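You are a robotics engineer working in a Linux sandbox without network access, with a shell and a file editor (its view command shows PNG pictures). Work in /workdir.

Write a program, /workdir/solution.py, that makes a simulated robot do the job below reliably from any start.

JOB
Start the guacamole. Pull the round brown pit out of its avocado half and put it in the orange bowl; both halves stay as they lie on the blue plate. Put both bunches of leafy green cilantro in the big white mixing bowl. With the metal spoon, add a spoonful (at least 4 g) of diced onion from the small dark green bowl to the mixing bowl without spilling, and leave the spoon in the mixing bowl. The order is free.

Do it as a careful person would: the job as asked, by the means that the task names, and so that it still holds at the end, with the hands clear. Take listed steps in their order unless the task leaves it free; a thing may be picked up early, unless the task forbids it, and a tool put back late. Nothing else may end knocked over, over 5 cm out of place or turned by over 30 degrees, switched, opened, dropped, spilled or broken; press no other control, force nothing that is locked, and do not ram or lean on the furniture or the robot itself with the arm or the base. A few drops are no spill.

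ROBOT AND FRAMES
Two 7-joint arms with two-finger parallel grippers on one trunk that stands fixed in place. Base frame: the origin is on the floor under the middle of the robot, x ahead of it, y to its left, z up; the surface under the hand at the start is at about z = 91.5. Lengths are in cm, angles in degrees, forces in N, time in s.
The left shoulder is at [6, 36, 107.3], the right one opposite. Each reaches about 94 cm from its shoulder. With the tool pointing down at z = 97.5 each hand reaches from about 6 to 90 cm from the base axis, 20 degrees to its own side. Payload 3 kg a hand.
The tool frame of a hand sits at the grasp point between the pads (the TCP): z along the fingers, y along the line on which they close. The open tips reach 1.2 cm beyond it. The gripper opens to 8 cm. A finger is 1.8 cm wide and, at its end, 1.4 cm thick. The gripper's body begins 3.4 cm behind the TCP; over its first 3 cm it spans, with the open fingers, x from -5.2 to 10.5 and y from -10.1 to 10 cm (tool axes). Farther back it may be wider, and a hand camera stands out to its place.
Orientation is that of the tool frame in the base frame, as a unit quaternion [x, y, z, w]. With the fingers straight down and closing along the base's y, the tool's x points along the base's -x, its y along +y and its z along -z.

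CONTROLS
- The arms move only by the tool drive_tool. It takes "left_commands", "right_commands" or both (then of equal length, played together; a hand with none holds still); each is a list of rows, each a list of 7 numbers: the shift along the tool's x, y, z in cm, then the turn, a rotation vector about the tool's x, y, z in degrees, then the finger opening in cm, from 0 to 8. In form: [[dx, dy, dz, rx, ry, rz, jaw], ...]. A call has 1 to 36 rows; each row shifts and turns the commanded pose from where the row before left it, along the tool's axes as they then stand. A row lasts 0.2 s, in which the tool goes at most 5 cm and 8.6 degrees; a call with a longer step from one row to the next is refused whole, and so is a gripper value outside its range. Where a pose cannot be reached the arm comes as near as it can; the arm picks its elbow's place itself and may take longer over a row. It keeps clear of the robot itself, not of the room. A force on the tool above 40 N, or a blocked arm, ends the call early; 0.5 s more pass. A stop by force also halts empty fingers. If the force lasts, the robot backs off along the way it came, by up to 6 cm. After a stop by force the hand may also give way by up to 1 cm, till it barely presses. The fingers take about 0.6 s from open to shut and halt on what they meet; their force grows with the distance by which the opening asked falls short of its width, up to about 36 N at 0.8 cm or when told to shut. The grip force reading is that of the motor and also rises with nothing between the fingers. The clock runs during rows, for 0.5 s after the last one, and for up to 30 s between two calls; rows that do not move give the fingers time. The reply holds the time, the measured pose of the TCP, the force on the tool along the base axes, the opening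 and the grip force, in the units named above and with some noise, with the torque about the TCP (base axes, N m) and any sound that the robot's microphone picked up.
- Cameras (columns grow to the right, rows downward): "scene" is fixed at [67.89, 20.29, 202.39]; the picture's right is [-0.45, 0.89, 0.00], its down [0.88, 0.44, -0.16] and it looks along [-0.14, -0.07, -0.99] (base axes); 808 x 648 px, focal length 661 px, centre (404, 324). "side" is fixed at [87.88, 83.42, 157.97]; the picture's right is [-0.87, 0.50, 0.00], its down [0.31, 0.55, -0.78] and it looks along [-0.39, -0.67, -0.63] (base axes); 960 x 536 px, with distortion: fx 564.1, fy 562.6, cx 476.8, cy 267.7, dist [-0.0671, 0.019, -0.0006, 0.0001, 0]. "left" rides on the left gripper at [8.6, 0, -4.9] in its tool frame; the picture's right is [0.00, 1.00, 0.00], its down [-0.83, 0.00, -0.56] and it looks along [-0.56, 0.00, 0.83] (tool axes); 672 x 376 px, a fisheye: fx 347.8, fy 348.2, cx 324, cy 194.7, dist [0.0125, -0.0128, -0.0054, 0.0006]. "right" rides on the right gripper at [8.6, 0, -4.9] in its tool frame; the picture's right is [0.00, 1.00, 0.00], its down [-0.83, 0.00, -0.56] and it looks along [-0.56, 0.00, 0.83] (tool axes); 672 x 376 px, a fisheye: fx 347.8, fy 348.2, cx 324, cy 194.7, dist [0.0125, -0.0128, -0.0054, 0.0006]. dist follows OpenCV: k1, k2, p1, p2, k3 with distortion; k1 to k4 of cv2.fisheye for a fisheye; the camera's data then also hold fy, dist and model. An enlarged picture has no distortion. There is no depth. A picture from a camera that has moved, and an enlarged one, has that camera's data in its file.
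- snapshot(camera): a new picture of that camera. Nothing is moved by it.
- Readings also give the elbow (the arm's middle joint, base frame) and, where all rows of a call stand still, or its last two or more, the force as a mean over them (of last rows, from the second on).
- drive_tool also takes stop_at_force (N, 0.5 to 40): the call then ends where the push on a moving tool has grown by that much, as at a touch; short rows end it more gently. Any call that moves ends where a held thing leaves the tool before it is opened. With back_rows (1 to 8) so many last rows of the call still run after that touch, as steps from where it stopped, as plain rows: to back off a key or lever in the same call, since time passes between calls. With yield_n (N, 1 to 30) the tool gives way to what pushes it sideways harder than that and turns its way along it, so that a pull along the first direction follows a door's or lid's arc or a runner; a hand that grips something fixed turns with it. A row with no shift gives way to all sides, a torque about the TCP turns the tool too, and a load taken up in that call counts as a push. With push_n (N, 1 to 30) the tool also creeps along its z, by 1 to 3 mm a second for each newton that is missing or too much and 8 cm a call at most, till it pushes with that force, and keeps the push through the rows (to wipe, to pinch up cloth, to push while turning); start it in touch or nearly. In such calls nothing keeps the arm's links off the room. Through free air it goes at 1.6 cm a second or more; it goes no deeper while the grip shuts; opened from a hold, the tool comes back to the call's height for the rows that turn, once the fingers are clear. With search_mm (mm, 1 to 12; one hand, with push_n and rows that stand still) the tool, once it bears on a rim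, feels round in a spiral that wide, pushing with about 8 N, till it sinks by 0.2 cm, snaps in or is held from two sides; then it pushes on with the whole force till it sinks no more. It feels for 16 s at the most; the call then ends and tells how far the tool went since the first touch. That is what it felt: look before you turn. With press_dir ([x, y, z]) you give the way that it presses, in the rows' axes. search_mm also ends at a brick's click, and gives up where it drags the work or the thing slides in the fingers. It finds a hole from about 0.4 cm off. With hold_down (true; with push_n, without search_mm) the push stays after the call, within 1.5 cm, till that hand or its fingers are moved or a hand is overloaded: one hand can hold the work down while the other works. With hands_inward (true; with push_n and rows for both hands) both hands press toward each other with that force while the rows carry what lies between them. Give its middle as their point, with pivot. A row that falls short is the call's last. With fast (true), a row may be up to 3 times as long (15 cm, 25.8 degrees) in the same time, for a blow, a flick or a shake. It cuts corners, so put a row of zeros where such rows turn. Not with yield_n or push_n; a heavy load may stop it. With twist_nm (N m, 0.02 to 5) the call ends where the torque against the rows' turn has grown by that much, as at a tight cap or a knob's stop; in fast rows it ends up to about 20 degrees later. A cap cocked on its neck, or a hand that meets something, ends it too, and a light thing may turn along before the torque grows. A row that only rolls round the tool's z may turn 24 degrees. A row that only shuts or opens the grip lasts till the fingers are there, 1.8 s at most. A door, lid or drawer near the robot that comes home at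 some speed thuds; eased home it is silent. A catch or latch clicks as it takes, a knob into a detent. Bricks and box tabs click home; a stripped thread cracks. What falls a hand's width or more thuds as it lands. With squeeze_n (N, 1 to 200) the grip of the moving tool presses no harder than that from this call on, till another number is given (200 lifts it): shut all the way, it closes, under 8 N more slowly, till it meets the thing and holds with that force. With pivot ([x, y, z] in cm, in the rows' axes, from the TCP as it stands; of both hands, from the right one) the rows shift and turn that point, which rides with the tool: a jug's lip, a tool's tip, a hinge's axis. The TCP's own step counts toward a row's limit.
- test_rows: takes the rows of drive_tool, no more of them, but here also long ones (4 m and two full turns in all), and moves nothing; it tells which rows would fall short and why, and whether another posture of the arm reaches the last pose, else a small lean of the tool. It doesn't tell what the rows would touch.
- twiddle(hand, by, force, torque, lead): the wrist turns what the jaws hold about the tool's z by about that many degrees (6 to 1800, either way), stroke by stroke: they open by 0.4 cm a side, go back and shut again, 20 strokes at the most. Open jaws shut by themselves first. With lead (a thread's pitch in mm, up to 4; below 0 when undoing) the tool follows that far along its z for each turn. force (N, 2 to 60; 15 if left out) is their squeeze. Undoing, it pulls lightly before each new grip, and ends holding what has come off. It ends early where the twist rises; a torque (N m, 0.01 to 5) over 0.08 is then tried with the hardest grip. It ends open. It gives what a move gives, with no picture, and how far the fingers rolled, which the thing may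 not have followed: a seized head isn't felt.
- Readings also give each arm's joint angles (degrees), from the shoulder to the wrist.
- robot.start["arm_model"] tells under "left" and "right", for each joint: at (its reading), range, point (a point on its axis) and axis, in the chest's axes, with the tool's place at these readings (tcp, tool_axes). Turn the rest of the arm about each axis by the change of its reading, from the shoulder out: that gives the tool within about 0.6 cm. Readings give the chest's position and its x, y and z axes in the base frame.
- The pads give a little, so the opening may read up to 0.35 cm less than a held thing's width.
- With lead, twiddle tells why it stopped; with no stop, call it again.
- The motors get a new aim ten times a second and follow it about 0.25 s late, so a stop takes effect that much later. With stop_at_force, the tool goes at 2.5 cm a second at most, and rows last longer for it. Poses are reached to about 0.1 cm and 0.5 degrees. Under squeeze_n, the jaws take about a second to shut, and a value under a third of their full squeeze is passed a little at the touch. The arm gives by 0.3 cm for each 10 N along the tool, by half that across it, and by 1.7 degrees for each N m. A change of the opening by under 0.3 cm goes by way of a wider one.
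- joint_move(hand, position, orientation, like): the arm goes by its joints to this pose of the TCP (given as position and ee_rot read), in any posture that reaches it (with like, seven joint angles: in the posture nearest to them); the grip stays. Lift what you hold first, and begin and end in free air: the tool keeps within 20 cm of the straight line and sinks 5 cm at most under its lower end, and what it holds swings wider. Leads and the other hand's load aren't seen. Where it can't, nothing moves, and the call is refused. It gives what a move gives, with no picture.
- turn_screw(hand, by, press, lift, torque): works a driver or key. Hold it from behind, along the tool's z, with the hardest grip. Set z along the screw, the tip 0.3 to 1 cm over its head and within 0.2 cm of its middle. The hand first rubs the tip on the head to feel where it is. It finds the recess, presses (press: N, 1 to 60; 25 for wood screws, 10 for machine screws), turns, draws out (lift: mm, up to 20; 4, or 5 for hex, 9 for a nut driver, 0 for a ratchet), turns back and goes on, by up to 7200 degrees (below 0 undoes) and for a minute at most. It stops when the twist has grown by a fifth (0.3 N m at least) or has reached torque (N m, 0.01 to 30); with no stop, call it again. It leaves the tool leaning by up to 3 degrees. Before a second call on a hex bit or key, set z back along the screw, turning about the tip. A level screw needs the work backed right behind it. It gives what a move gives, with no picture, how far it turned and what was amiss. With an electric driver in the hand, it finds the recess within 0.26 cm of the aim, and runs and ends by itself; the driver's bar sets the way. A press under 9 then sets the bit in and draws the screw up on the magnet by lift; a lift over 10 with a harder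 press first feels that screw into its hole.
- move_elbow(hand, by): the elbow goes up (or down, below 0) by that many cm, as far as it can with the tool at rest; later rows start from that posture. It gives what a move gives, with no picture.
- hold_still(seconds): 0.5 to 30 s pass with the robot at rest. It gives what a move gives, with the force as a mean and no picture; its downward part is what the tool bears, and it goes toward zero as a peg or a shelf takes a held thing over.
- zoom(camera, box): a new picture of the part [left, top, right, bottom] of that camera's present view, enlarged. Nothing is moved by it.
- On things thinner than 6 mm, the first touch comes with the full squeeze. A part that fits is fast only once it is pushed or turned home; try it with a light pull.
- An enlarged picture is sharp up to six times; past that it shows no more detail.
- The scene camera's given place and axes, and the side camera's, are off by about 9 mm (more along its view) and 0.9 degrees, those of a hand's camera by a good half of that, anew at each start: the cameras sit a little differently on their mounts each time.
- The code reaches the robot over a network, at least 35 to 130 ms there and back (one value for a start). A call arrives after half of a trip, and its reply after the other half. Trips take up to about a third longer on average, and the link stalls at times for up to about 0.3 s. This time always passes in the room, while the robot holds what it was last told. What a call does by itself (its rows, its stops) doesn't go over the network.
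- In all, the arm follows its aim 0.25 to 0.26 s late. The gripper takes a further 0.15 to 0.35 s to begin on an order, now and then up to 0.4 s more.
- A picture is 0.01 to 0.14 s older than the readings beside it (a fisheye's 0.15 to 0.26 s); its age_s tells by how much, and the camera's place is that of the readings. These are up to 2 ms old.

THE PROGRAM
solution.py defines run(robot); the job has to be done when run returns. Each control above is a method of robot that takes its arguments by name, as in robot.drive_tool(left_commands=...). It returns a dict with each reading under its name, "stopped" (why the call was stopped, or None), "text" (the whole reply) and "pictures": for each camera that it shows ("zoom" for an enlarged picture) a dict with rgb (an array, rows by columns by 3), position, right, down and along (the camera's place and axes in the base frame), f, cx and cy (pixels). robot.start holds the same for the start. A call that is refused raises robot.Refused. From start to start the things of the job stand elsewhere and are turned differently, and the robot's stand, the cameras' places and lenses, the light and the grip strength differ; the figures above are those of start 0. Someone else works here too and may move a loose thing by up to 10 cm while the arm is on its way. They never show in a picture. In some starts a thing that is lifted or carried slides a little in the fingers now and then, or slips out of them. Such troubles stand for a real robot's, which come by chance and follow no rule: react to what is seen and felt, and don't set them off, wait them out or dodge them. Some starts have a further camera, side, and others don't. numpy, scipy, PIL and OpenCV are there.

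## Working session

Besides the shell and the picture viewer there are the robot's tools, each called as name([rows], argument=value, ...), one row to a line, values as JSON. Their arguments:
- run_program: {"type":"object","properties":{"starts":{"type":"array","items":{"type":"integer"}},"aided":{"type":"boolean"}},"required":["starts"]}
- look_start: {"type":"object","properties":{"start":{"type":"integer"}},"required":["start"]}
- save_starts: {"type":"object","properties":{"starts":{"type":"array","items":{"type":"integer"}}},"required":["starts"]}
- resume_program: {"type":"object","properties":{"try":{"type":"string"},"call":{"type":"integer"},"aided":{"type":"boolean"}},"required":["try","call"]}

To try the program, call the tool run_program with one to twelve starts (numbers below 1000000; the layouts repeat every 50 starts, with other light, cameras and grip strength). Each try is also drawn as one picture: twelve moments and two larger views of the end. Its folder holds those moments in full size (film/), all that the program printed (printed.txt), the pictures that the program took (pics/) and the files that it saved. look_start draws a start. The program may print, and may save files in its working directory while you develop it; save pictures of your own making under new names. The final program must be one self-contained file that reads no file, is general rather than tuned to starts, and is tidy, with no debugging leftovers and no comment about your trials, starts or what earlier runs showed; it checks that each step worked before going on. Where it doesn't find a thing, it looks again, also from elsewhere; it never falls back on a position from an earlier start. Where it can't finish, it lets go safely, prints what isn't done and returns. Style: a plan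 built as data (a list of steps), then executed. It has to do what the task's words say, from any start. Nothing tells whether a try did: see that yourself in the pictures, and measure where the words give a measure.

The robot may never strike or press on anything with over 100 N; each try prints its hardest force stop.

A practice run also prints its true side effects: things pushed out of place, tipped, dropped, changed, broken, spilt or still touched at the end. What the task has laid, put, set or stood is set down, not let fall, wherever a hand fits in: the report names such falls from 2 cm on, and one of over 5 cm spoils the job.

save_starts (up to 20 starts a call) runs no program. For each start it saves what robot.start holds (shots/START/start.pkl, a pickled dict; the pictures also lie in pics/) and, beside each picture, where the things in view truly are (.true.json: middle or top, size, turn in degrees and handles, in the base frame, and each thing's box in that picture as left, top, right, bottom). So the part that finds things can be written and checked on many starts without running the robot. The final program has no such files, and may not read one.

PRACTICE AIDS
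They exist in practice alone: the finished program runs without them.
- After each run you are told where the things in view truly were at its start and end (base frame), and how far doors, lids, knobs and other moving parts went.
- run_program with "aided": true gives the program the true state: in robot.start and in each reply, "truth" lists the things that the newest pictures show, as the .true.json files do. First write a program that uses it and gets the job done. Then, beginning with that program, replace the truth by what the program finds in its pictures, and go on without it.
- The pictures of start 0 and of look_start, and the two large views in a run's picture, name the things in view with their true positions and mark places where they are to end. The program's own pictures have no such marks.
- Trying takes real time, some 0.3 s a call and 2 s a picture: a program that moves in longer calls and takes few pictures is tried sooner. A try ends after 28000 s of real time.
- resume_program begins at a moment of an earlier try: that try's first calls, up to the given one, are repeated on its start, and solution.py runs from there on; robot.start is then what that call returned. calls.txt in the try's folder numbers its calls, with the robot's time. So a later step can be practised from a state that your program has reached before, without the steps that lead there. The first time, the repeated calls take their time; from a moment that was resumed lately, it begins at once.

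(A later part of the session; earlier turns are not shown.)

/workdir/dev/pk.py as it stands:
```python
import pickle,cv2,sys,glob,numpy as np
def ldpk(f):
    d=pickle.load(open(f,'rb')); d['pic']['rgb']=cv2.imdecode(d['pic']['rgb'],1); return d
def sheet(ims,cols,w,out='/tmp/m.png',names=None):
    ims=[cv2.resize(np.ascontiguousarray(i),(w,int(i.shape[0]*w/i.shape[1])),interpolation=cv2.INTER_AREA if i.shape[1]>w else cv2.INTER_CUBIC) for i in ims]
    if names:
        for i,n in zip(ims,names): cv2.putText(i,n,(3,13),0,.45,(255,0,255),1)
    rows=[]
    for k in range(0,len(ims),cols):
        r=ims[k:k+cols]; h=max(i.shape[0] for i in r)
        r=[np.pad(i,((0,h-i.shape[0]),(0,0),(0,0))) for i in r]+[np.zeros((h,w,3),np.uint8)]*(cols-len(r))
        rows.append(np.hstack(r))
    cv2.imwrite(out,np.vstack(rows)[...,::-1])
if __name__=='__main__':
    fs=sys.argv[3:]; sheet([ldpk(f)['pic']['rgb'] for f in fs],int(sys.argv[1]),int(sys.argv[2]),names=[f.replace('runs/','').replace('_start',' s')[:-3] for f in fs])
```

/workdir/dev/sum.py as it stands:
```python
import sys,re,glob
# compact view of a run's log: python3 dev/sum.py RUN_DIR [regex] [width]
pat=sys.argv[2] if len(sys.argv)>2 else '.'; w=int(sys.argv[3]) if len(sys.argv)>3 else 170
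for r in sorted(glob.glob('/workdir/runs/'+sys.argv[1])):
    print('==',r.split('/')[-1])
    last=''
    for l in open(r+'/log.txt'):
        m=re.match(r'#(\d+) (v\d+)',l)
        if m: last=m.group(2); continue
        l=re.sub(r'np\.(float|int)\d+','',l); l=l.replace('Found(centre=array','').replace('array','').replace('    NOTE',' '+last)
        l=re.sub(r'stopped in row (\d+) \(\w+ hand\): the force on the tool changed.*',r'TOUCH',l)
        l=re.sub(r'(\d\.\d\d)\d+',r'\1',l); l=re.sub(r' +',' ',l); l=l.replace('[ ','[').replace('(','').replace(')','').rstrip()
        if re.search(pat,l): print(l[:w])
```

```bash
cd /workdir; cat > dev/s.sh <<'E'
#!/bin/bash
# dev/s.sh RUN FROM TO : compact log between two call numbers
python3 /workdir/dev/sum.py "$1" '.' 260 | awk -v a=$2 -v b=$3 '/^#/{n=substr($1,2)+0} n>=a && n<=b' | sed -E 's/travel<approach</TA</; s/<take_spoon|<add_onion|<take_bunch|<put_bunch|hold_spoon_over<|descend_on_spoon<|move<//g; s/ F \[-?[01]\.[0-9], -?[01]\.[0-9], -?[01]\.[0-9]\]//; s/^(#[0-9]+) [0-9.]+/\1/; s/stopped in row [0-9]+ (left|right) hand://' | cut -c1-150
E
chmod +x dev/s.sh; dev/s.sh 045_start76 105 150
```

```text
#105 level_spoon [44.11 17.16 95.47] w 0.0 [40 -12 -20 170 -14 -13 -177]
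#106 TA<hover_over_spoon [44.2 17.3 105.08] w 3.0 [38 -32 -16 166 -12 10 -179]
 v23 spoon [46.82, 15.74, 91.5 ], yaw=329.58 [0.56]
 v23 room 0.06 []
#108 travel<grip_spoon [44.18 17.27 97.06] w 3.0 [36 -16 -15 170 -13 -9 -176]
#109 settle<grip_spoon [44.25 17.19 97.18] w 3.0 [33 -16 -12 170 -13 -9 -176]
#110 lower<grip_spoon [44.31 17.22 93.23] w 3.0 [32 -6 -10 169 -13 -18 -176]
#111 grip<grip_spoon [44.3 17.22 93.24] w 0.89 [32 -6 -10 169 -13 -18 -176]
#112 grip<grip_spoon [44.3 17.22 93.24] w 0.89 [32 -6 -10 169 -13 -18 -176]
#113 take_spoon [44.28 17.15 96.2 ] w 0.89 [32 -14 -12 170 -14 -11 -175]
#114 rise<TA<measure_seat [44.21 17.26 105.57] w 0.89 [35 -32 -12 166 -12 11 -177]
#115 TA<measure_seat [67.64 8.15 106.05] w 0.89 [2 20 33 102 -53 58 -84]
 v24 mixing bowl [87.61, 16.16, 91.5 ], yaw=0.0 [0.46]
#117 TA<measure_seat [79.15 10.01 105.94] w 0.82 [5 38 28 76 -56 63 -94]
 v25 mixing bowl [87.67, 16.02, 91.5 ], yaw=0.0 [0.74]
 v25 grip Seatslide=-0.58, sag=23.48, across=0.03, roll=4.04 [[-0.59, 23.49, 0.03, 4.05], 0.58]
#119 rise<travel<put_back [79.15 9.95 114.69] w 0.82 [7 35 29 68 -52 71 -101]
#120 travel<put_back [51.27 15.75 114.59] w 0.01 [9 -27 16 148 6 24 -176]  the held thing left the tool; the commanded pose is now the measured one ['
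#121 wait<free_hand [51.39 15.61 114.54] w 0.01 [9 -27 16 147 6 23 -176]
#122 open<free_hand [51.38 15.61 114.54] w 1.52 [9 -27 16 147 6 23 -176]
#123 travel<park<wide_views<survey [35.05 47.94 126.28] w 1.52 [-60 -48 22 128 16 97 -42]
#124 park<wide_views<survey [35.03 48.06 126.29] w 1.52 [-21 -42 -1 129 -1 94 -22]
 v26 spoon [44.44, 26.02, 91.5 ], yaw=31.39 [0.59]
#126 TA<look_down_on [55.29 13.06 110.59] w 1.52 [30 -14 -5 141 -21 20 -152]
 v27 onion bowl [59.76, 12.04, 91.5 ], yaw=0.0 [0.82]
#128 TA<hover_over_spoon [41.71 24.49 105.17] w 3.01 [11 -40 15 165 -32 38 -101]
 v28 spoon [45.81, 25.99, 91.5 ], yaw=29.87 [0.46]
#130 TA<hover_over_spoon [43.08 24.53 105.13] w 3.01 [10 -37 14 163 -34 36 -102]
 v29 spoon [45.66, 25.99, 91.5 ], yaw=27.70 [0.52]
 v29 room 2.0 []
#132 travel<level_spoon [42.93 24.64 97.1 ] w 0.0 [-3 -27 24 167 -48 20 -88]
#133 settle<level_spoon [42.98 24.58 97.13] w 0.0 [-3 -27 24 167 -48 20 -88]
#134 lower<level_spoon [43.08 24.54 93.85] w 0.0 [-12 -21 31 166 -60 16 -76] TOUCH
 v29 pressed 0.75 []
#135 level_spoon [42.99 24.55 95.31] w 0.0 [-7 -24 28 166 -54 18 -82]
#136 TA<hover_over_spoon [42.82 24.7 105.03] w 3.0 [11 -38 13 164 -34 34 -104]
 v30 spoon [45.48, 26.17, 91.5 ], yaw=28.03 [0.46]
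 v30 room 2.0 []
#138 travel<grip_spoon [42.76 24.84 97.06] w 3.0 [-1 -27 22 167 -48 21 -88]
#139 settle<grip_spoon [42.86 24.71 97.06] w 3.0 [-2 -27 23 167 -48 22 -88]
#140 lower<grip_spoon [42.91 24.72 93.19] w 3.0 [-14 -20 33 165 -62 17 -74]
#141 grip<grip_spoon [42.92 24.72 93.22] w 0.87 [-14 -20 33 165 -62 17 -74]
#142 grip<grip_spoon [42.92 24.72 93.22] w 0.87 [-14 -20 33 165 -62 17 -74]
#143 take_spoon [43.01 24.78 96.21] w 0.19 [-6 -26 26 167 -51 20 -85]
#144 rise<TA<measure_seat [42.95 24.7 105.5 ] w 0.19 [11 -38 14 164 -33 35 -104]
#145 TA<measure_seat [79.05 10.56 105.88] w 0.19 [8 34 22 80 -51 57 -98]
 v31 mixing bowl [87.78, 16.05, 91.5 ], yaw=0.0 [0.73]
 v31 grip None [[-2.43, -0.08, 0.16, 14.73], 0.23]
#147 rise<travel<put_back [78.92 10.67 114.49] w 0.19 [8 32 23 73 -47 65 -105]
#148 travel<put_back [42.93 24.8 99.21] w 0.19 [-4 -32 27 168 -35 22 -99]
#149 lower<put_back [42.95 24.77 93.6 ] w 0.19 [-23 -25 44 167 -50 12 -83] TOUCH
#150 open<put_back [42.95 24.77 93.6 ] w 1.93 [-23 -25 44 167 -50 12 -83]
```

```bash
cd /workdir; r=runs/045_start76; ls $r/film | tr '\n' ' '; python3 dev/pk.py 4 420 $r/v01*.pk $r/v18*.pk $r/v26*.pk $r/v13*.pk  $r/v17*.pk $r/v19*.pk $r/v23*.pk $r/v24*.pk; grep -n "sound\|heard" $r/log.txt | sed -E 's/F \[.*\] \[[-0-9 ]+\]//' | cut -c1-330 | head -5
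```

```text
00_0s.png 01_41s.png 02_77s.png 03_106s.png 04_144s.png 05_198s.png 06_249s.png 07_344s.png 08_414s.png 09_522s.png 10_673s.png 11_722s.png 155:#120 260.8 travel<put_back<add_onion [ 51.27  15.75 114.59] w 0.01  stopped in row 18 (left hand): the held thing left the tool; the commanded pose is now the measured one [('heard', 'thud')]
```

View /tmp/m.png

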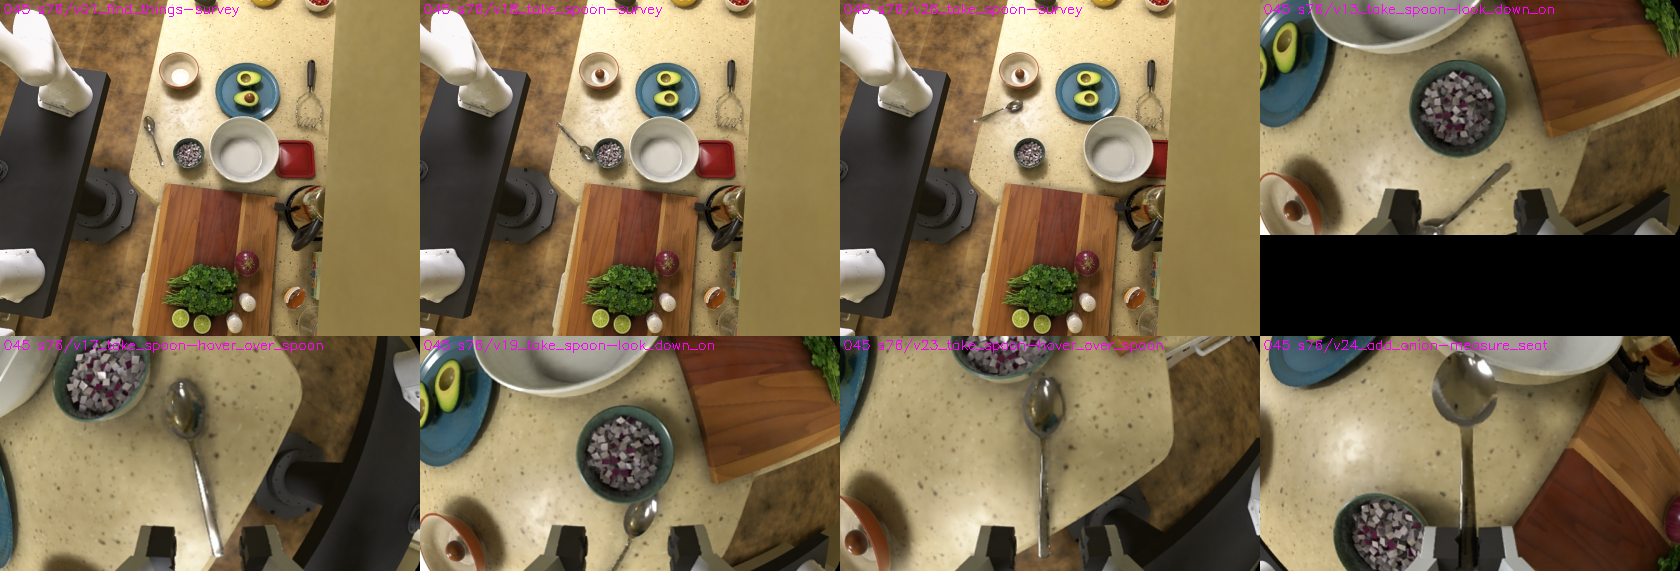

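```bash
cd /workdir && wc -l src/*.py && cat build.sh && cat src/a_base.py src/c_hand.py
```

```text
  145 src/a_base.py
   54 src/b0_util.py
   65 src/b1_calib.py
  206 src/b2_find.py
  116 src/b3_herb.py
  253 src/c_hand.py
  543 src/d_job.py
 1382 total
#!/bin/bash
cd /workdir
cat src/a_base.py src/b0_util.py src/b1_calib.py src/b2_find.py src/b3_herb.py src/c_hand.py src/d_job.py > /tmp/all.py
if [ "$1" = final ]; then grep -v DEBUG /tmp/all.py | sed 's/column, row, v in/column, row, _ in/' > solution.py; else cat /tmp/all.py dev/tail.py > solution.py; fi
python3 -c "import ast;ast.parse(open('solution.py').read())" && wc -l solution.py
from collections import namedtuple
from contextlib import suppress
from functools import partial
from itertools import product

import cv2
import numpy as np
from scipy import ndimage, optimize
from scipy.interpolate import PchipInterpolator
from scipy.spatial.transform import Rotation

# Lengths are in cm, angles in degrees, forces in N.
COUNTER = 91.5
COUNTER_COLOUR = np.array([1.08, 1.0, 0.76])
AHEAD = np.array([60.0, 0.0, COUNTER])
CAMERA_AT = np.array([8.6, 0.0, -4.9])
CAMERA_TILT = 34.0
WRIST = 20.7
ARM_REACH = 70.3
PARKED_JOINTS = [-20, -42, 0, 129, 0, 94, -20]

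PIT_SEATED = COUNTER + 3.8
PIT_LOOSE = COUNTER + 2.0
SPOON_GRIP = np.array([-3.0, 0.0, 1.6])
SPOON_NECK = np.array([0.8, 0.0, 2.2])
HANDLE_SEAT = np.array([0.0, 0.0, 0.65])
HANDLE_SLOPE = 9.0
SPOON_TIP = np.array([9.4, 0.0, 1.3])
SPOON_TILT = 35.0
ENOUGH_ONION = 11.0
BOARD = 2.0
BUNCH_GRIP = COUNTER + BOARD + 4.0
BUNCH_SQUEEZE = 9
LEAF_COVER = {1: 35.0, 2: 98.0}


class Failed(Exception):
    """A step did not work; the text says what was seen or felt."""


# ---------------------------------------------------------------- geometry

def up(z):
    return np.array([0.0, 0.0, z])


def at_height(point, z):
    return np.array([point[0], point[1], z])


def heading(angle):
    return np.array([np.cos(np.radians(angle)), np.sin(np.radians(angle)), 0.0])


def bearing(vector):
    return np.degrees(np.arctan2(vector[1], vector[0]))


def wrap(angle):
    return (angle + 180) % 360 - 180


def apart(a, b):
    return np.hypot(a[0] - b[0], a[1] - b[1])


def axes(yaw, dip=0.0, roll=0.0):
    """Axes whose x points along yaw and dips below the level."""
    return Rotation.from_euler("ZYX", [yaw, dip, roll], degrees=True).as_matrix()


def tool_axes(yaw, tilt):
    """Fingers down, the camera's side toward yaw, the tips leaning that way by tilt."""
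    return axes(yaw, -tilt, 180)


def ramp(rows):
    """Fractions of a move of so many full rows, with a soft start and end."""
    rows = max(1, int(np.ceil(rows)))
    speed = np.convolve(np.ones(rows), np.ones(min(rows, 4)))
    return np.cumsum(speed) / speed.sum()


def smooth_path(points, rows):
    """Rows along a curve through points given as (ahead, height, dip)."""
    points = np.array(points, float)
    lengths = np.linalg.norm(np.diff(points, axis=0) * [1, 1, 0.1], axis=1)
    knots = np.r_[0, np.cumsum(lengths)]
    return PchipInterpolator(knots, points)(ramp(rows) * knots[-1])


# ---------------------------------------------------------------- pictures

class Picture:
    """A picture with its camera's lens and place."""

    def __init__(self, data):
        self.rgb = data["rgb"]
        self.position = np.array(data["position"], float)
        self.axes = np.array([data["right"], data["down"], data["along"]], float).T
        self.focal = np.array([data["f"], data.get("fy", data["f"])])
        self.centre = np.array([data["cx"], data["cy"]])
        self.fisheye = np.array(data["dist"], float) if data.get("model") == "fisheye" else None

    def project(self, points):
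        x, y, z = np.moveaxis((np.asarray(points) - self.position) @ self.axes, -1, 0)
        if self.fisheye is None:
            scale = 1 / np.maximum(z, 1e-3)
        else:
            radius = np.hypot(x, y) + 1e-9
            angle = np.minimum(np.arctan2(radius, z), 1.3)
            scale = angle * np.polyval([*self.fisheye[::-1], 1], angle ** 2) / radius
        return np.stack([x * scale, y * scale], -1) * self.focal + self.centre

    def sees(self, points):
        pixels = self.project(points)
        return np.all((pixels > 1) & (pixels < np.array(self.rgb.shape[1::-1]) - 2), axis=-1)


class Flat:
    """A picture redrawn to scale on a square of a plane; columns run along the plane's x."""

    def __init__(self, picture, centre, reach, scale, plane=np.eye(3)):
        self.centre, self.scale, self.plane = np.array(centre, float), scale, plane
        self.half = int(reach * scale)
        rows, columns = np.indices((2 * self.half + 1,) * 2)
        self.points = self.point(columns, rows)
        self.radius = np.hypot(rows - self.half, columns - self.half) / scale
        pixels = picture.project(self.points).astype(np.float32)
        self.valid = picture.sees(self.points)
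        self.rgb = cv2.remap(picture.rgb, pixels, None, cv2.INTER_CUBIC,
                             borderMode=cv2.BORDER_REPLICATE)

    def point(self, column, row):
        offset = (np.stack([column, row], -1) - self.half) / self.scale
        return self.centre + offset @ self.plane[:, :2].T

    def blur(self, image, cm):
        return cv2.GaussianBlur(image.astype(np.float32), (0, 0), cm * self.scale)

    def hsv(self, cm=0.08):
        """Hue in degrees, saturation and value up to 1."""
        return cv2.split(cv2.cvtColor(self.blur(self.rgb, cm) / 255, cv2.COLOR_RGB2HSV))


# ---------------------------------------------------------------- hands

# What a hand carries: the least width at which the fingers still hold it, how high it travels,
# how many cm a row, and how far it sticks out ahead.
Load = namedtuple("Load", "name least lane pace length", defaults=[0.0])
EMPTY = Load(None, np.inf, COUNTER + 18, 4.0)
PIT = Load("pit", 1.6, COUNTER + 13, 2.5)
LEVEL_SPOON = Load("spoon", 0.12, COUNTER + 9.5, 2.5)
BARE_SPOON = Load("spoon", 0.12, COUNTER + 14, 2.5, 12.5)
FULL_SPOON = Load("spoon", 0.12, COUNTER + 14, 1.2, 12.5)
LOOSE_SPOON = Load("spoon", 0.12, COUNTER + 23, 2.0)
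BUNCH = Load("cilantro", 2.5, COUNTER + 18, 2.5)


class Hand:
    """One arm with its gripper and camera. Poses are (position, yaw, tilt), see tool_axes."""

    def __init__(self, robot, side):
        self.robot, self.side = robot, side
        self.sign = 1 if side == "left" else -1
        self.shoulder = (np.array(robot.start["chest position"], float)
                         + robot.start["arm_model"][side]["point"][0])
        self.reply = robot.start
        self.position, self.axes = self.measured()
        self.jaw = 8.0
        self.load, self.source = EMPTY, None
        self.mount, self.balance, self.picture = None, np.ones(3), None

    def reading(self, name):
        return self.reply[f"{self.side}_{name}"]

    def measured(self):
        return (np.array(self.reading("position"), float),
                Rotation.from_quat(self.reading("ee_rot")).as_matrix())

    @property
    def width(self):
        return self.reading("gripper_width")

    @property
    def tilt(self):
        return np.degrees(np.arcsin(self.axes[2, 0]))

    @property
    def yaw(self):
        """The present yaw, counted through whole turns of the wrist."""
        rough = self.outward(self.position) + self.sign * (self.reading("joint angles")[6] + 180)
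        return rough + wrap(bearing(self.axes[:, 1]) + 90 - rough)

    @property
    def twist(self):
        """How far the upper arm is turned about its own length."""
        return abs(self.reading("joint angles")[2])

    @property
    def lane(self):
        """The height at which the hand and its load pass over everything on the counter."""
        return self.load.lane + self.load.length * np.sin(np.radians(max(SPOON_TILT - self.tilt, 0)))

    def outward(self, point):
        return bearing(point - self.shoulder)

    def wound(self, point, yaw, tilt):
        """The nearest yaw within the wrist's range at that point, counted through whole turns."""
        low, high = -22 + 0.45 * max(tilt, 0), 292 + 0.9 * max(tilt, 0)
        split = (low + high) / 2 - 180
        turn = (self.sign * (yaw - self.outward(point)) - split) % 360 + split
        return self.outward(point) + self.sign * np.clip(turn, low, high)

    def can_turn_to(self, point, yaw):
        """Whether the wrist can take that yaw at the point, at any tilt."""
        return (self.sign * (yaw - self.outward(point)) + 3) % 360 < 290

    def reaches(self, position, yaw, tilt):
        way = position - self.shoulder
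        along = way @ tool_axes(yaw, tilt)[:, 2]
        return np.hypot(along - WRIST, np.sqrt(way @ way - along ** 2) - 8.8) < ARM_REACH

    def within_reach(self, position, yaw, tilt):
        """The position, drawn toward the shoulder as far as that pose needs."""
        nearer = [position - heading(self.outward(position)) * cm for cm in np.arange(0, 30, 0.5)]
        return next((p for p in nearer if self.reaches(p, yaw, tilt)), position)

    def least_tilt(self, position, yaw):
        return next((tilt for tilt in range(50) if self.reaches(position, yaw, tilt)), 50)

    def short_steps(self, path):
        """The path, with every step cut to what a row can do."""
        steps, (position, frame) = [], (self.position, self.axes)
        for goal, goal_frame in path:
            turn = Rotation.from_matrix(frame.T @ goal_frame).as_rotvec()
            parts = 1 + int(max(np.linalg.norm(goal - position) / 4.9,
                                np.degrees(np.linalg.norm(turn)) / 8.5))
            steps += [(position + (goal - position) * f, frame @ Rotation.from_rotvec(turn * f).as_matrix())
                      for f in np.arange(1, parts + 1) / parts]
            position, frame = goal, goal_frame
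        return steps

    def rows(self, path):
        rows, position, frame = [], self.position, self.axes
        for goal, goal_frame in path:
            turn = Rotation.from_matrix(frame.T @ goal_frame).as_rotvec(degrees=True)
            rows.append([float(v) for v in (*(frame.T @ (goal - position)), *turn, self.jaw)])
            position, frame = goal, goal_frame
        return rows

    def follow(self, path, **options):
        """Drives through (position, axes) poses. Returns True if a touch asked for ended it."""
        path = self.short_steps(path)
        for first in range(0, len(path), 36):
            part = path[first:first + 36]
            self.reply = self.robot.drive_tool(**{f"{self.side}_commands": self.rows(part)},
                                               **options)
            self.position, self.axes = part[-1]
            stopped = self.reply["stopped"]
            short = any("out of reach" in key for key in self.reply)
            if stopped or short:
                self.position, self.axes = self.measured()
            if stopped and "as much as was asked" in stopped:
                return True
            if stopped:
                raise Failed(f"the {self.side} hand {stopped}")
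            if short and np.linalg.norm(self.position - part[-1][0]) > 1:
                raise Failed(f"the {self.side} hand can't reach {np.round(part[-1][0])}")
        return False

    def line(self, goal, yaw, tilt, pace):
        start, first_yaw, first_tilt = self.position, self.yaw, self.tilt
        turn = np.hypot(yaw - first_yaw, tilt - first_tilt)
        rows = max(np.linalg.norm(goal - start) / pace, turn / min(7.5, 3 * pace))
        return [(start + (goal - start) * f,
                 tool_axes(first_yaw + (yaw - first_yaw) * f, first_tilt + (tilt - first_tilt) * f))
                for f in ramp(rows)]

    def move(self, goal, yaw=None, tilt=None, pace=None, **options):
        """A straight move. Returns True if a touch asked for ended it."""
        tilt = self.tilt if tilt is None else tilt
        yaw = self.yaw if yaw is None else self.wound(goal, yaw, tilt)
        return self.follow(self.line(goal, yaw, tilt, pace or self.load.pace), **options)

    def rise(self, z):
        if z > self.position[2] + 0.5:
            self.move(self.within_reach(at_height(self.position, z), self.yaw, self.tilt))

    def raise_elbow(self):
        """Swings the elbow back up where the moves have let it drift aside."""
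        line = self.position - WRIST * self.axes[:, 2] - self.shoulder
        out, top = [way - line * (way @ line) / (line @ line)
                    for way in (self.reading("elbow") - self.shoulder, up(1))]
        highest = np.linalg.norm(out) * np.linalg.norm(top)
        if out[2] < 0.8 * highest - 1:
            with suppress(self.robot.Refused):
                self.reply = self.robot.move_elbow(hand=self.side, by=float(0.97 * highest - out[2]))

    def travel(self, goal, yaw, tilt):
        """A move that passes over everything on the counter."""
        yaw, above = self.wound(goal, yaw, tilt), goal
        if apart(goal, self.position) > 3 or abs(yaw - self.yaw) > 15:
            self.rise(self.lane)
            self.raise_elbow()
            above = self.within_reach(at_height(goal, max(goal[2], self.load.lane)), yaw, tilt)
        path = self.line(above, yaw, tilt, self.load.pace)
        path += [(above + (goal - above) * f, path[-1][1])
                 for f in ramp(np.linalg.norm(goal - above) / self.load.pace)]
        self.follow(path + path[-1:])

    def settle(self):
        """Takes out what is left between the commanded and the measured pose."""
        goal = self.position, self.axes
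        self.position, self.axes = self.measured()
        self.follow([goal, goal])

    def lower(self, z, force, pace=0.4):
        """Goes straight down to z or until it touches. Returns True at a touch."""
        return self.move(at_height(self.position, z), pace=pace, stop_at_force=force)

    def wait(self):
        self.reply = self.robot.hold_still(seconds=1.5)

    def open(self, jaw=8.0):
        self.jaw, self.load = min(jaw, 8.0), EMPTY
        self.follow([(self.position, self.axes)])

    def grip(self, load, narrowest, widest, force=200):
        """Shuts the fingers and checks by their width that they hold the load."""
        was, self.jaw = self.jaw, 0.0
        for _ in range(4):
            before = self.width
            with suppress(Failed):
                self.follow([(self.position, self.axes)], squeeze_n=force)
                if abs(self.width - before) < 0.1:
                    break
        if not narrowest < self.width < widest:
            width = self.width
            self.open(was)
            raise Failed(f"the fingers shut to {width:.1f} cm on the {load.name}")
        self.load, self.source = load, (self.position, self.yaw, self.tilt, self.width)

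    def holds(self):
        return self.width > self.load.least

    def check_hold(self):
        if not self.holds():
            raise Failed(f"the {self.load.name} is no longer in the fingers")

    def put_back(self):
        """Sets what it holds down where it was taken."""
        position, yaw, tilt, width = self.source
        self.travel(position + up(6), yaw, tilt)
        self.lower(position[2], 3)
        self.open(width + 1.0)

    def park(self):
        """Takes the hand out of the way and gives the arm its plain posture back."""
        spot = self.shoulder + [29, 12 * self.sign, 19]
        if np.linalg.norm(spot - self.position) > 1:
            self.travel(spot, 180, 0)
        if self.twist > 8:
            with suppress(self.robot.Refused):
                self.reply = self.robot.joint_move(
                    hand=self.side, position=self.position.tolist(), like=PARKED_JOINTS,
                    orientation=Rotation.from_matrix(self.axes).as_quat().tolist())

    def view_pose(self, target, yaw, tilt, distance):
        """The pose from which the camera looks at the target from that distance."""
        sight = tool_axes(yaw, tilt - CAMERA_TILT)[:, 2]
        position = target - sight * distance - tool_axes(yaw, tilt) @ CAMERA_AT
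        return self.within_reach(position, yaw, tilt), yaw, tilt

    def aim(self, *view):
        self.travel(*self.view_pose(*view))

    def corrected(self, data):
        picture = Picture({**data, "rgb": np.uint8(np.minimum(data["rgb"] * self.balance, 255))})
        if self.mount is not None:
            frame = self.measured()[1]
            picture.position += frame @ self.mount[:3]
            picture.axes = Rotation.from_rotvec(frame @ self.mount[3:]).as_matrix() @ picture.axes
        return picture

    def look(self):
        self.picture = self.corrected(self.robot.snapshot(camera=self.side)["pictures"][self.side])
        return self.picture

    def look_closely(self, point, reach):
        """An enlarged picture of what lies within reach cm of the point."""
        wide = self.picture
        half = min(180, wide.focal[0] * reach / np.linalg.norm(point - wide.position))
        middle = np.clip(wide.project(point), half, np.array(wide.rgb.shape[1::-1]) - half)
        box = [int(v) for v in (*(middle - half), *(middle + half))]
        return self.corrected(self.robot.zoom(camera=self.side, box=box)["pictures"]["zoom"])
```

```bash
cd /workdir && sed -n 1,420p src/d_job.py
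```

```text
# ---------------------------------------------------------------- the job

# Paths of the spoon's tip as (cm ahead of the bowl's middle, cm over the counter, dip).
OVER_BOWL = (2.0, 14.0, 0)
PAST_BOWL = (7.5, 14.0, 0)
DIVE = [OVER_BOWL, (-1.0, 10.0, 40), (-2.0, 5.5, 60)]
SCOOP = [DIVE[-1], (-1.4, 2.4, 58), (-0.1, 1.55, 47), (1.4, 1.7, 35), (2.4, 2.6, 23),
         (2.5, 4.0, 12), (2.3, 5.9, -3)]
SHAKE = [(-3, 8), (-3, 15), (-3, 8), (-3, 0), (-3, -8), (-3, -15), (-3, -8), (-3, 0),
         (4, 0), (11, 0), (4, 0), (-3, 0)]
CARRY = (2.4, 15.0, -3)
POUR = [CARRY, (2.4, 12.0, 0), (2.0, 8.0, 18), (1.2, 5.0, 31), (0.3, 3.2, 42), (-0.7, 3.0, 55), (-1.5, 3.5, 64)]
WITHDRAW = [POUR[-1], (0.0, 10.0, 40), OVER_BOWL]
LAY = [OVER_BOWL, (3.5, 7.0, 22), (4.6, 3.0, 30), (5.0, 1.3, 32)]


class Job:
    """What is known about the counter, and the actions and checks of the plan."""

    def __init__(self, robot):
        self.robot = robot
        self.hands = [Hand(robot, "left"), Hand(robot, "right")]
        self.hand = self.hands[0]
        self.places, self.known = {}, set()
        self.course = None
        self.seat = Seat()
        self.onion = 0.0
        self.finders = {
            "mixing bowl": (find_mixing_bowl, None, 80),
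            "onion bowl": (find_onion_bowl, "mixing bowl", 40),
            "orange bowl": (find_orange_bowl, "mixing bowl", 60),
            "plate": (find_plate, "mixing bowl", 40),
            "pit": (find_pit, "plate", 30),
            "spoon": (find_spoon, "onion bowl", 32),
            "cilantro": (lambda *view: find_cilantro(*view, self.at("mixing bowl")),
                         "mixing bowl", 62),
        }

    # ------------------------------------------------------------ looking

    def at(self, name):
        return self.places[name].centre

    def nearest(self, name):
        return min(self.hands, key=lambda hand: apart(hand.shoulder, self.at(name)))

    def scene(self):
        return Picture(self.robot.snapshot(camera="scene")["pictures"]["scene"])

    def wide_views(self):
        """Pictures of the whole counter: from the fixed camera, then from the hands."""
        for hand in self.hands:
            hand.park()
        yield self.scene()
        for hand in self.hands:
            for turn, out in product((-30, 10, 50), (48, 30)):
                way = hand.sign * turn
                hand.travel(hand.shoulder + out * heading(way) + up(20), way + 180, 10)
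                yield hand.look()
            hand.park()
            yield self.scene()

    def survey(self, *needed, wanted=()):
        """Finds roughly those of the things whose place isn't known, each beside another."""
        views = self.wide_views()
        while not self.known.issuperset(needed):
            picture = next(views, None)
            if picture is None:
                raise Failed(f"no camera shows the {' or the '.join(set(needed) - self.known)}")
            for name, (_, beside, reach) in self.finders.items():
                if name in {*needed, *wanted} - self.known and beside in (None, *self.places):
                    self.spot(name, picture, self.at(beside) if beside else AHEAD, reach)

    def spot(self, name, picture, near, reach):
        found = self.finders[name][0](picture, near, reach)
        DEBUG_NOTE(self, name, found)
        if found:
            self.places[name] = found
            self.known.add(name)
        return found

    def sight(self, name):
        """Finds a thing again, from farther off if need be. True if the hand's camera showed it."""
        hand = self.hand
        for lift in (0, 8, 8):
            hand.rise(hand.position[2] + lift)
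            if self.spot(name, hand.look(), self.at(name), 13):
                return True
        if not self.spot(name, self.scene(), self.at(name), 25):
            self.known.discard(name)
            raise Failed(f"the {name} isn't where it was")
        return False

    def approach(self, name, pose_for, slack):
        """Goes to the pose that suits a thing until a look from there shows it as expected."""
        self.survey(name)
        for _ in range(5):
            expected = self.places[name]
            self.hand.travel(*pose_for(expected))
            if self.sight(name):
                seen = self.places[name]
                if apart(seen.centre, expected.centre) < slack and abs(wrap(seen.yaw - expected.yaw)) < 12:
                    return seen
        raise Failed(f"the {name} can't be pinned down")

    def look_down_on(self, name, distance):
        """Finds a thing exactly from straight above, and leaves the camera there."""
        hand = self.hand
        self.approach(name, lambda thing: hand.view_pose(
            thing.centre, hand.outward(thing.centre) + 10 * hand.sign, CAMERA_TILT, distance), 4)
        return hand.picture

    def use(self, hand):
        """Gives the counter to this hand and, the first time, measures how its camera sits."""
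        for other in self.hands:
            if other is not hand:
                other.park()
        self.hand = hand
        for shift in (0, 10):
            if hand.mount is None:
                spot = self.at("onion bowl") + shift * heading(
                    bearing(self.at("orange bowl") - self.at("onion bowl")))
                across, views = heading(hand.outward(spot) + 90), []
                for turn, tilt, aside, distance in ((180, 0, -6, 30), (180, 0, 6, 30),
                                                    (100, 17, 0, 25), (20, 34, 0, 28)):
                    hand.aim(spot + aside * across, hand.outward(spot) + hand.sign * turn,
                             tilt, distance)
                    hand.settle()
                    views.append((hand.look(), hand.measured()[1]))
                hand.mount = camera_mount(views, spot)
                hand.balance = hand.balance * colour_balance(views, spot)
                DEBUG_NOTE(self, "mount", (hand.mount, hand.balance))
        if hand.mount is None:
            hand.mount = np.zeros(6)
        return hand

    def find_things(self):
        self.survey("mixing bowl", "onion bowl", "orange bowl", wanted=self.finders)

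    def things_are_found(self):
        return all(name in self.places for name in ("mixing bowl", "onion bowl", "orange bowl"))

    # ------------------------------------------------------------ the pit

    def take_pit(self):
        self.survey("plate", "pit")
        hand = self.use(self.nearest("mixing bowl"))
        bowl = self.at("mixing bowl")
        hand.jaw = 4.2 if self.at("pit")[2] == PIT_SEATED else 5.5
        pit = self.approach("pit", lambda pit: (pit.centre + up(9), bearing(pit.centre - bowl) + 8, 0),
                            0.8).centre
        seated = pit[2] == PIT_SEATED
        hand.move(pit + up(3.6))
        hand.settle()
        hand.lower(pit[2] + 0.3 * seated, 3, 0.3)
        if hand.position[2] > pit[2] + 1.5 or pit_in_line(hand.look(), pit) is None:
            raise Failed("the pit isn't between the fingers")
        if seated:
            hand.move(hand.position - up(0.15))
        hand.grip(PIT, 2.6, 3.9)
        self.known.discard("pit")
        before = flesh_round(hand.look(), pit)
        hand.move(hand.position + up(2), pace=0.5)
        hand.check_hold()
        after = flesh_round(hand.look(), pit + up(2))
        DEBUG_NOTE(self, "flesh", (np.sum(before & after), np.sum(before | after)))
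        if seated and np.sum(before & after) > 0.7 * np.sum(before | after):
            hand.lower(hand.source[0][2], 3)
            hand.open(4.2)
            raise Failed("the avocado half came up with the pit")

    def put_pit(self):
        hand = self.hand
        yaw = hand.yaw
        bowl = self.approach("orange bowl", lambda bowl: (bowl.centre + up(13), yaw, 0), 3.5).centre
        hand.check_hold()
        hand.move(bowl + up(6.5), pace=2)
        hand.lower(COUNTER + 2, 3)
        if hand.position[2] > COUNTER + 5:
            raise Failed("the pit touched something above the bowl's floor")
        hand.open(4.5)
        hand.rise(COUNTER + 13)

    def pit_is_in_bowl(self):
        picture = self.look_down_on("orange bowl", 27)
        pit = find_pit(picture, self.at("orange bowl"), 6)
        return bool(pit) and apart(pit.centre, self.at("orange bowl")) < 4.5

    # ------------------------------------------------------------ the spoon

    def room_for_grip(self, spoon):
        """The least room that the bowls and the wrist's range leave the leaning hand at the spoon."""
        skew = max(abs(wrap(self.hand.wound(spoon.centre, yaw, SPOON_TILT) - yaw))
                   for yaw in (spoon.yaw - 6, spoon.yaw + 6))
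        gaps = [2.0 - 0.2 * skew]
        for name, radius in (("onion bowl", 5.2), ("orange bowl", 8.5), ("mixing bowl", 14)):
            offset = ((self.at(name) - spoon.centre) @ axes(spoon.yaw))[:2]
            for middle, half in (([-6.9, 0], [2.6, 10.2]), ([0, 0], [8.4, 0.5])):
                gaps.append(np.hypot(*np.maximum(np.abs(offset - middle) - half, 0)) - radius)
        return min(gaps)

    def hover_over_spoon(self):
        self.hand.jaw = 3.0
        return self.approach("spoon", lambda spoon: (
            spoon.centre + axes(spoon.yaw) @ SPOON_GRIP + up(12), spoon.yaw, SPOON_TILT), 1.0)

    def descend_on_spoon(self, point, yaw, tilt):
        """Lowers the fingers to the point or until they touch. Returns how far above it they end."""
        hand = self.hand
        hand.travel(point + up(4), yaw, tilt)
        hand.settle()
        hand.lower(point[2], 3, 0.3)
        return hand.position[2] - point[2]

    def grip_spoon(self, load, point, yaw, tilt, narrowest):
        if self.descend_on_spoon(point, yaw, tilt) > 0.5:
            raise Failed("the hand touched something on its way down to the spoon")
        self.hand.grip(load, narrowest, 1.4)

    def level_spoon(self, spoon):
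        """Presses lightly on the flat handle; gripped aslant, it would flip on edge."""
        hand = self.hand
        hand.jaw = 0.0
        height = self.descend_on_spoon(spoon.centre + axes(spoon.yaw) @ SPOON_GRIP, spoon.yaw, SPOON_TILT)
        DEBUG_NOTE(self, "pressed", height)
        hand.move(hand.position + up(1.5), pace=0.4)
        if not 0.4 < height < 1.5:
            raise Failed("the fingertips didn't meet the spoon's handle")

    def turn_spoon(self, spoon):
        """Turns the spoon to a handier lie with upright fingers, whose body passes over the bowls."""
        hand = self.hand

        def worth(choice):
            first, turn = choice
            ends = [hand.wound(spoon.centre, yaw, 0) for yaw in (first, first + turn)]
            beyond_range = abs(wrap(ends[0] - first)) + abs(ends[1] - ends[0] - turn)
            room = min(self.room_for_grip(Found(spoon.centre, spoon.yaw + turn)), 1.5)
            return room - beyond_range - 0.0005 * wrap(2 * turn) ** 2 - 0.001 * abs(turn)

        first, turn = max(product((spoon.yaw, spoon.yaw + 180), range(-210, 211, 2)), key=worth)
        DEBUG_NOTE(self, "turn", (first, turn, worth((first, turn))))
        neck, goal = [spoon.centre + axes(yaw) @ SPOON_NECK for yaw in (spoon.yaw, spoon.yaw + turn)]
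        hand.travel(neck + up(11), first, 0)
        self.grip_spoon(LEVEL_SPOON, neck, first, 0, 0.25)
        hand.move(hand.position + up(2), pace=0.7)
        hand.travel(goal + up(3), first + turn, 0)
        hand.check_hold()
        hand.lower(goal[2] + 0.1, 3, 0.3)
        hand.open(3.0)
        self.places["spoon"] = Found(spoon.centre, spoon.yaw + turn)

    def take_spoon(self):
        self.survey("spoon")
        hand = self.use(self.nearest("mixing bowl"))
        self.look_down_on("onion bowl", 28)
        spoon = self.hover_over_spoon()
        DEBUG_NOTE(self, "room", self.room_for_grip(spoon))
        if self.room_for_grip(spoon) < 0.4:
            self.turn_spoon(spoon)
            spoon = self.hover_over_spoon()
        self.level_spoon(spoon)
        spoon = self.hover_over_spoon()
        DEBUG_NOTE(self, "room", self.room_for_grip(spoon))
        self.grip_spoon(BARE_SPOON, spoon.centre + axes(spoon.yaw) @ SPOON_GRIP, spoon.yaw, SPOON_TILT, 0.55)
        self.choose_course()
        self.known.discard("spoon")
        self.seat = Seat()
        hand.move(hand.position + up(3), pace=1)

    def choose_course(self):
        """The way that the spoon and the bunches point in the mixing bowl."""
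        bowl, onion = self.at("mixing bowl"), self.at("onion bowl")
        hand = self.nearest("mixing bowl")
        other = self.nearest("cilantro") if "cilantro" in self.places else hand

        def cost(yaw):
            fine = (abs(wrap(yaw - bearing(bowl - onion))) <= 75,
                    apart(onion - 22 * heading(yaw), hand.shoulder) > 40,
                    hand.can_turn_to(onion, yaw), hand.can_turn_to(bowl, yaw),
                    other.can_turn_to(bowl, yaw))
            return abs(wrap(yaw - other.outward(bowl))) + 1000 * fine.count(False)

        self.course = min(range(-180, 180, 2), key=cost)

    def spoon_pose(self, bowl, ahead, height, dip, roll=0):
        """The hand's position and axes that bring the spoon's tip there."""
        level = axes(self.course, dip, roll)
        tip = bowl + heading(self.course) * ahead + up(height)
        return (tip - level @ (SPOON_TIP - SPOON_GRIP + [self.seat.slide, 0, 0]),
                level @ tool_axes(0, SPOON_TILT + self.seat.sag))

    def spoon_stand(self, bowl, ahead, height, dip):
        """The same as a position, yaw and tilt."""
        position = self.spoon_pose(bowl, ahead, height, dip)[0]
        return position, self.course, SPOON_TILT + self.seat.sag - dip

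    def sweep(self, bowl, path, rows, **options):
        """Leads the spoon's tip along a path. Returns True if a touch asked for ended it."""
        if np.linalg.norm(self.spoon_stand(bowl, *path[0])[0] - self.hand.position) > 0.3:
            self.hand.move(*self.spoon_stand(bowl, *path[0]))
        return self.hand.follow([self.spoon_pose(bowl, *point) for point in smooth_path(path, rows)],
                                **options)

    def hold_spoon_over(self, name, stand, aside=0.0):
        """Holds the spoon at a stand over a bowl, or beside it for a free view; gives the bowl's place."""
        def pose_for(bowl):
            poses = [self.spoon_stand(bowl.centre + side * heading(self.course + 90), *stand)
                     for side in (aside, -aside)]
            return min(poses, key=lambda pose: abs(apart(pose[0], self.hand.shoulder) - 50))

        bowl = self.approach(name, pose_for, 3.5).centre
        self.hand.check_hold()
        return bowl

    def measure_seat(self):
        """Sees against the white of the mixing bowl how the spoon sits. True if it sits firmly."""
        hand = self.hand
        self.hold_spoon_over("mixing bowl", OVER_BOWL)
        seat = spoon_seat(hand.picture, *hand.measured())
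        DEBUG_NOTE(self, "grip", seat)
        if seat is None:
            return False
        self.seat = seat._replace(sag=min(seat.sag, 20))
        return (abs(seat.slide) < 2 and abs(seat.sag) < 12 and abs(seat.roll) < 9
                and hand.width > hand.source[3] - 0.09)

    def scoop(self):
        """Takes a spoonful and shakes off, over the bowl, what lies loose. False if it is hindered."""
        hand = self.hand
        bowl = self.hold_spoon_over("onion bowl", PAST_BOWL, 7.5)
        if self.sweep(bowl, DIVE, 10, stop_at_force=6) or self.sweep(bowl, SCOOP, 28, stop_at_force=6):
            hand.move(*self.spoon_stand(bowl, -1.0, 7.0, 58), pace=0.8)
            return False
        hand.follow([self.spoon_pose(bowl, *SCOOP[-1][:2], dip, roll) for dip, roll in SHAKE])
        hand.load = FULL_SPOON
        hand.move(*self.spoon_stand(bowl, *CARRY))
        return True

    def pour(self):
        hand = self.hand
        bowl = self.hold_spoon_over("mixing bowl", CARRY)
        position, yaw, tilt = self.spoon_stand(bowl, *POUR[-1])
        spot = bowl + np.clip(hand.within_reach(position, yaw, tilt) - position, -3.2, 3.2)
        if self.sweep(spot, POUR, 26, stop_at_force=6):
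            hand.move(*self.spoon_stand(spot, -1.0, 6.0, 60), pace=0.8)
        hand.load = BARE_SPOON
        self.sweep(spot, WITHDRAW, 10)

    def measure_onion(self):
        bowl = self.hold_spoon_over("mixing bowl", PAST_BOWL, 8)
        self.onion = onion_area(self.hand.look_closely(bowl + up(1), 7.5), bowl)
        DEBUG_NOTE(self, "onion area", self.onion)

    def add_onion(self):
        hand = self.hand
        for _ in range(5):
            if self.onion >= ENOUGH_ONION:
                return
            if not self.measure_seat():
                hand.load = LOOSE_SPOON
                hand.put_back()
                raise Failed("the spoon isn't firm in the fingers")
            if self.scoop():
                self.pour()
                self.measure_onion()
        if self.onion < ENOUGH_ONION:
            raise Failed("too little onion has reached the mixing bowl")

    def leave_spoon(self):
        hand = self.hand
        self.measure_seat()
        self.sweep(self.at("mixing bowl"), LAY, 18, stop_at_force=3)
        if hand.position[2] > COUNTER + 11:
            raise Failed("the spoon touched something above the bowl's floor")
        hand.open(2.2)
        hand.move(hand.position + up(5), pace=1)

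    def onion_and_spoon_are_in_bowl(self):
        if self.onion < ENOUGH_ONION:
            return False
        hand = self.hand
        bowl = self.approach("mixing bowl", lambda bowl: hand.view_pose(
            bowl.centre + up(3), self.course, 30, 24), 4).centre
        return spoon_leans_in(hand.picture, bowl, self.course)

    # ------------------------------------------------------------ the cilantro

    def straddle(self, bunch, tilt, z):
        """Brings the open fingers down on both sides of a bunch, a little aside if one lands on top."""
        hand = self.hand
        for aside in (0, 1.2, -1.2):
            hand.move(at_height(bunch.centre + aside * heading(bunch.yaw + 90), BUNCH_GRIP + 6.5),
                      bunch.yaw, tilt)
            for force in (3, 6):
                if hand.position[2] > z + 0.3:
                    hand.lower(z, force)
            if hand.position[2] < BUNCH_GRIP + 0.9:
                return
            hand.rise(BUNCH_GRIP + 6.5)
        raise Failed("the fingers don't get down beside the cilantro")

    def take_bunch(self):
        self.survey("cilantro")
        hand = self.use(self.nearest("cilantro"))
        if self.course is None:
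            self.choose_course()
        tilt = np.clip(hand.least_tilt(self.at("mixing bowl") + up(11), self.course) + 9, 25, 35)
        hand.jaw = 8.0
        bunch = self.approach("cilantro", lambda bunch: (at_height(bunch.centre, COUNTER + 20),
                                                         bunch.yaw, tilt), 1.5)
        above = hand.picture
        hand.move(at_height(bunch.centre, BUNCH_GRIP + 6.5), bunch.yaw, tilt)
        hand.settle()
        if not still_there(above, hand.look(),
                           at_height(bunch.centre + 4 * heading(bunch.yaw), BUNCH_GRIP + 2)):
            raise Failed("the cilantro is no longer under the hand")
        DEBUG_NOTE(self, "still", DEBUG[-1])
        self.straddle(bunch, tilt, BUNCH_GRIP - BOARD * lies_on_counter(above, bunch.centre))
        DEBUG_NOTE(self, 'on counter', None)
```

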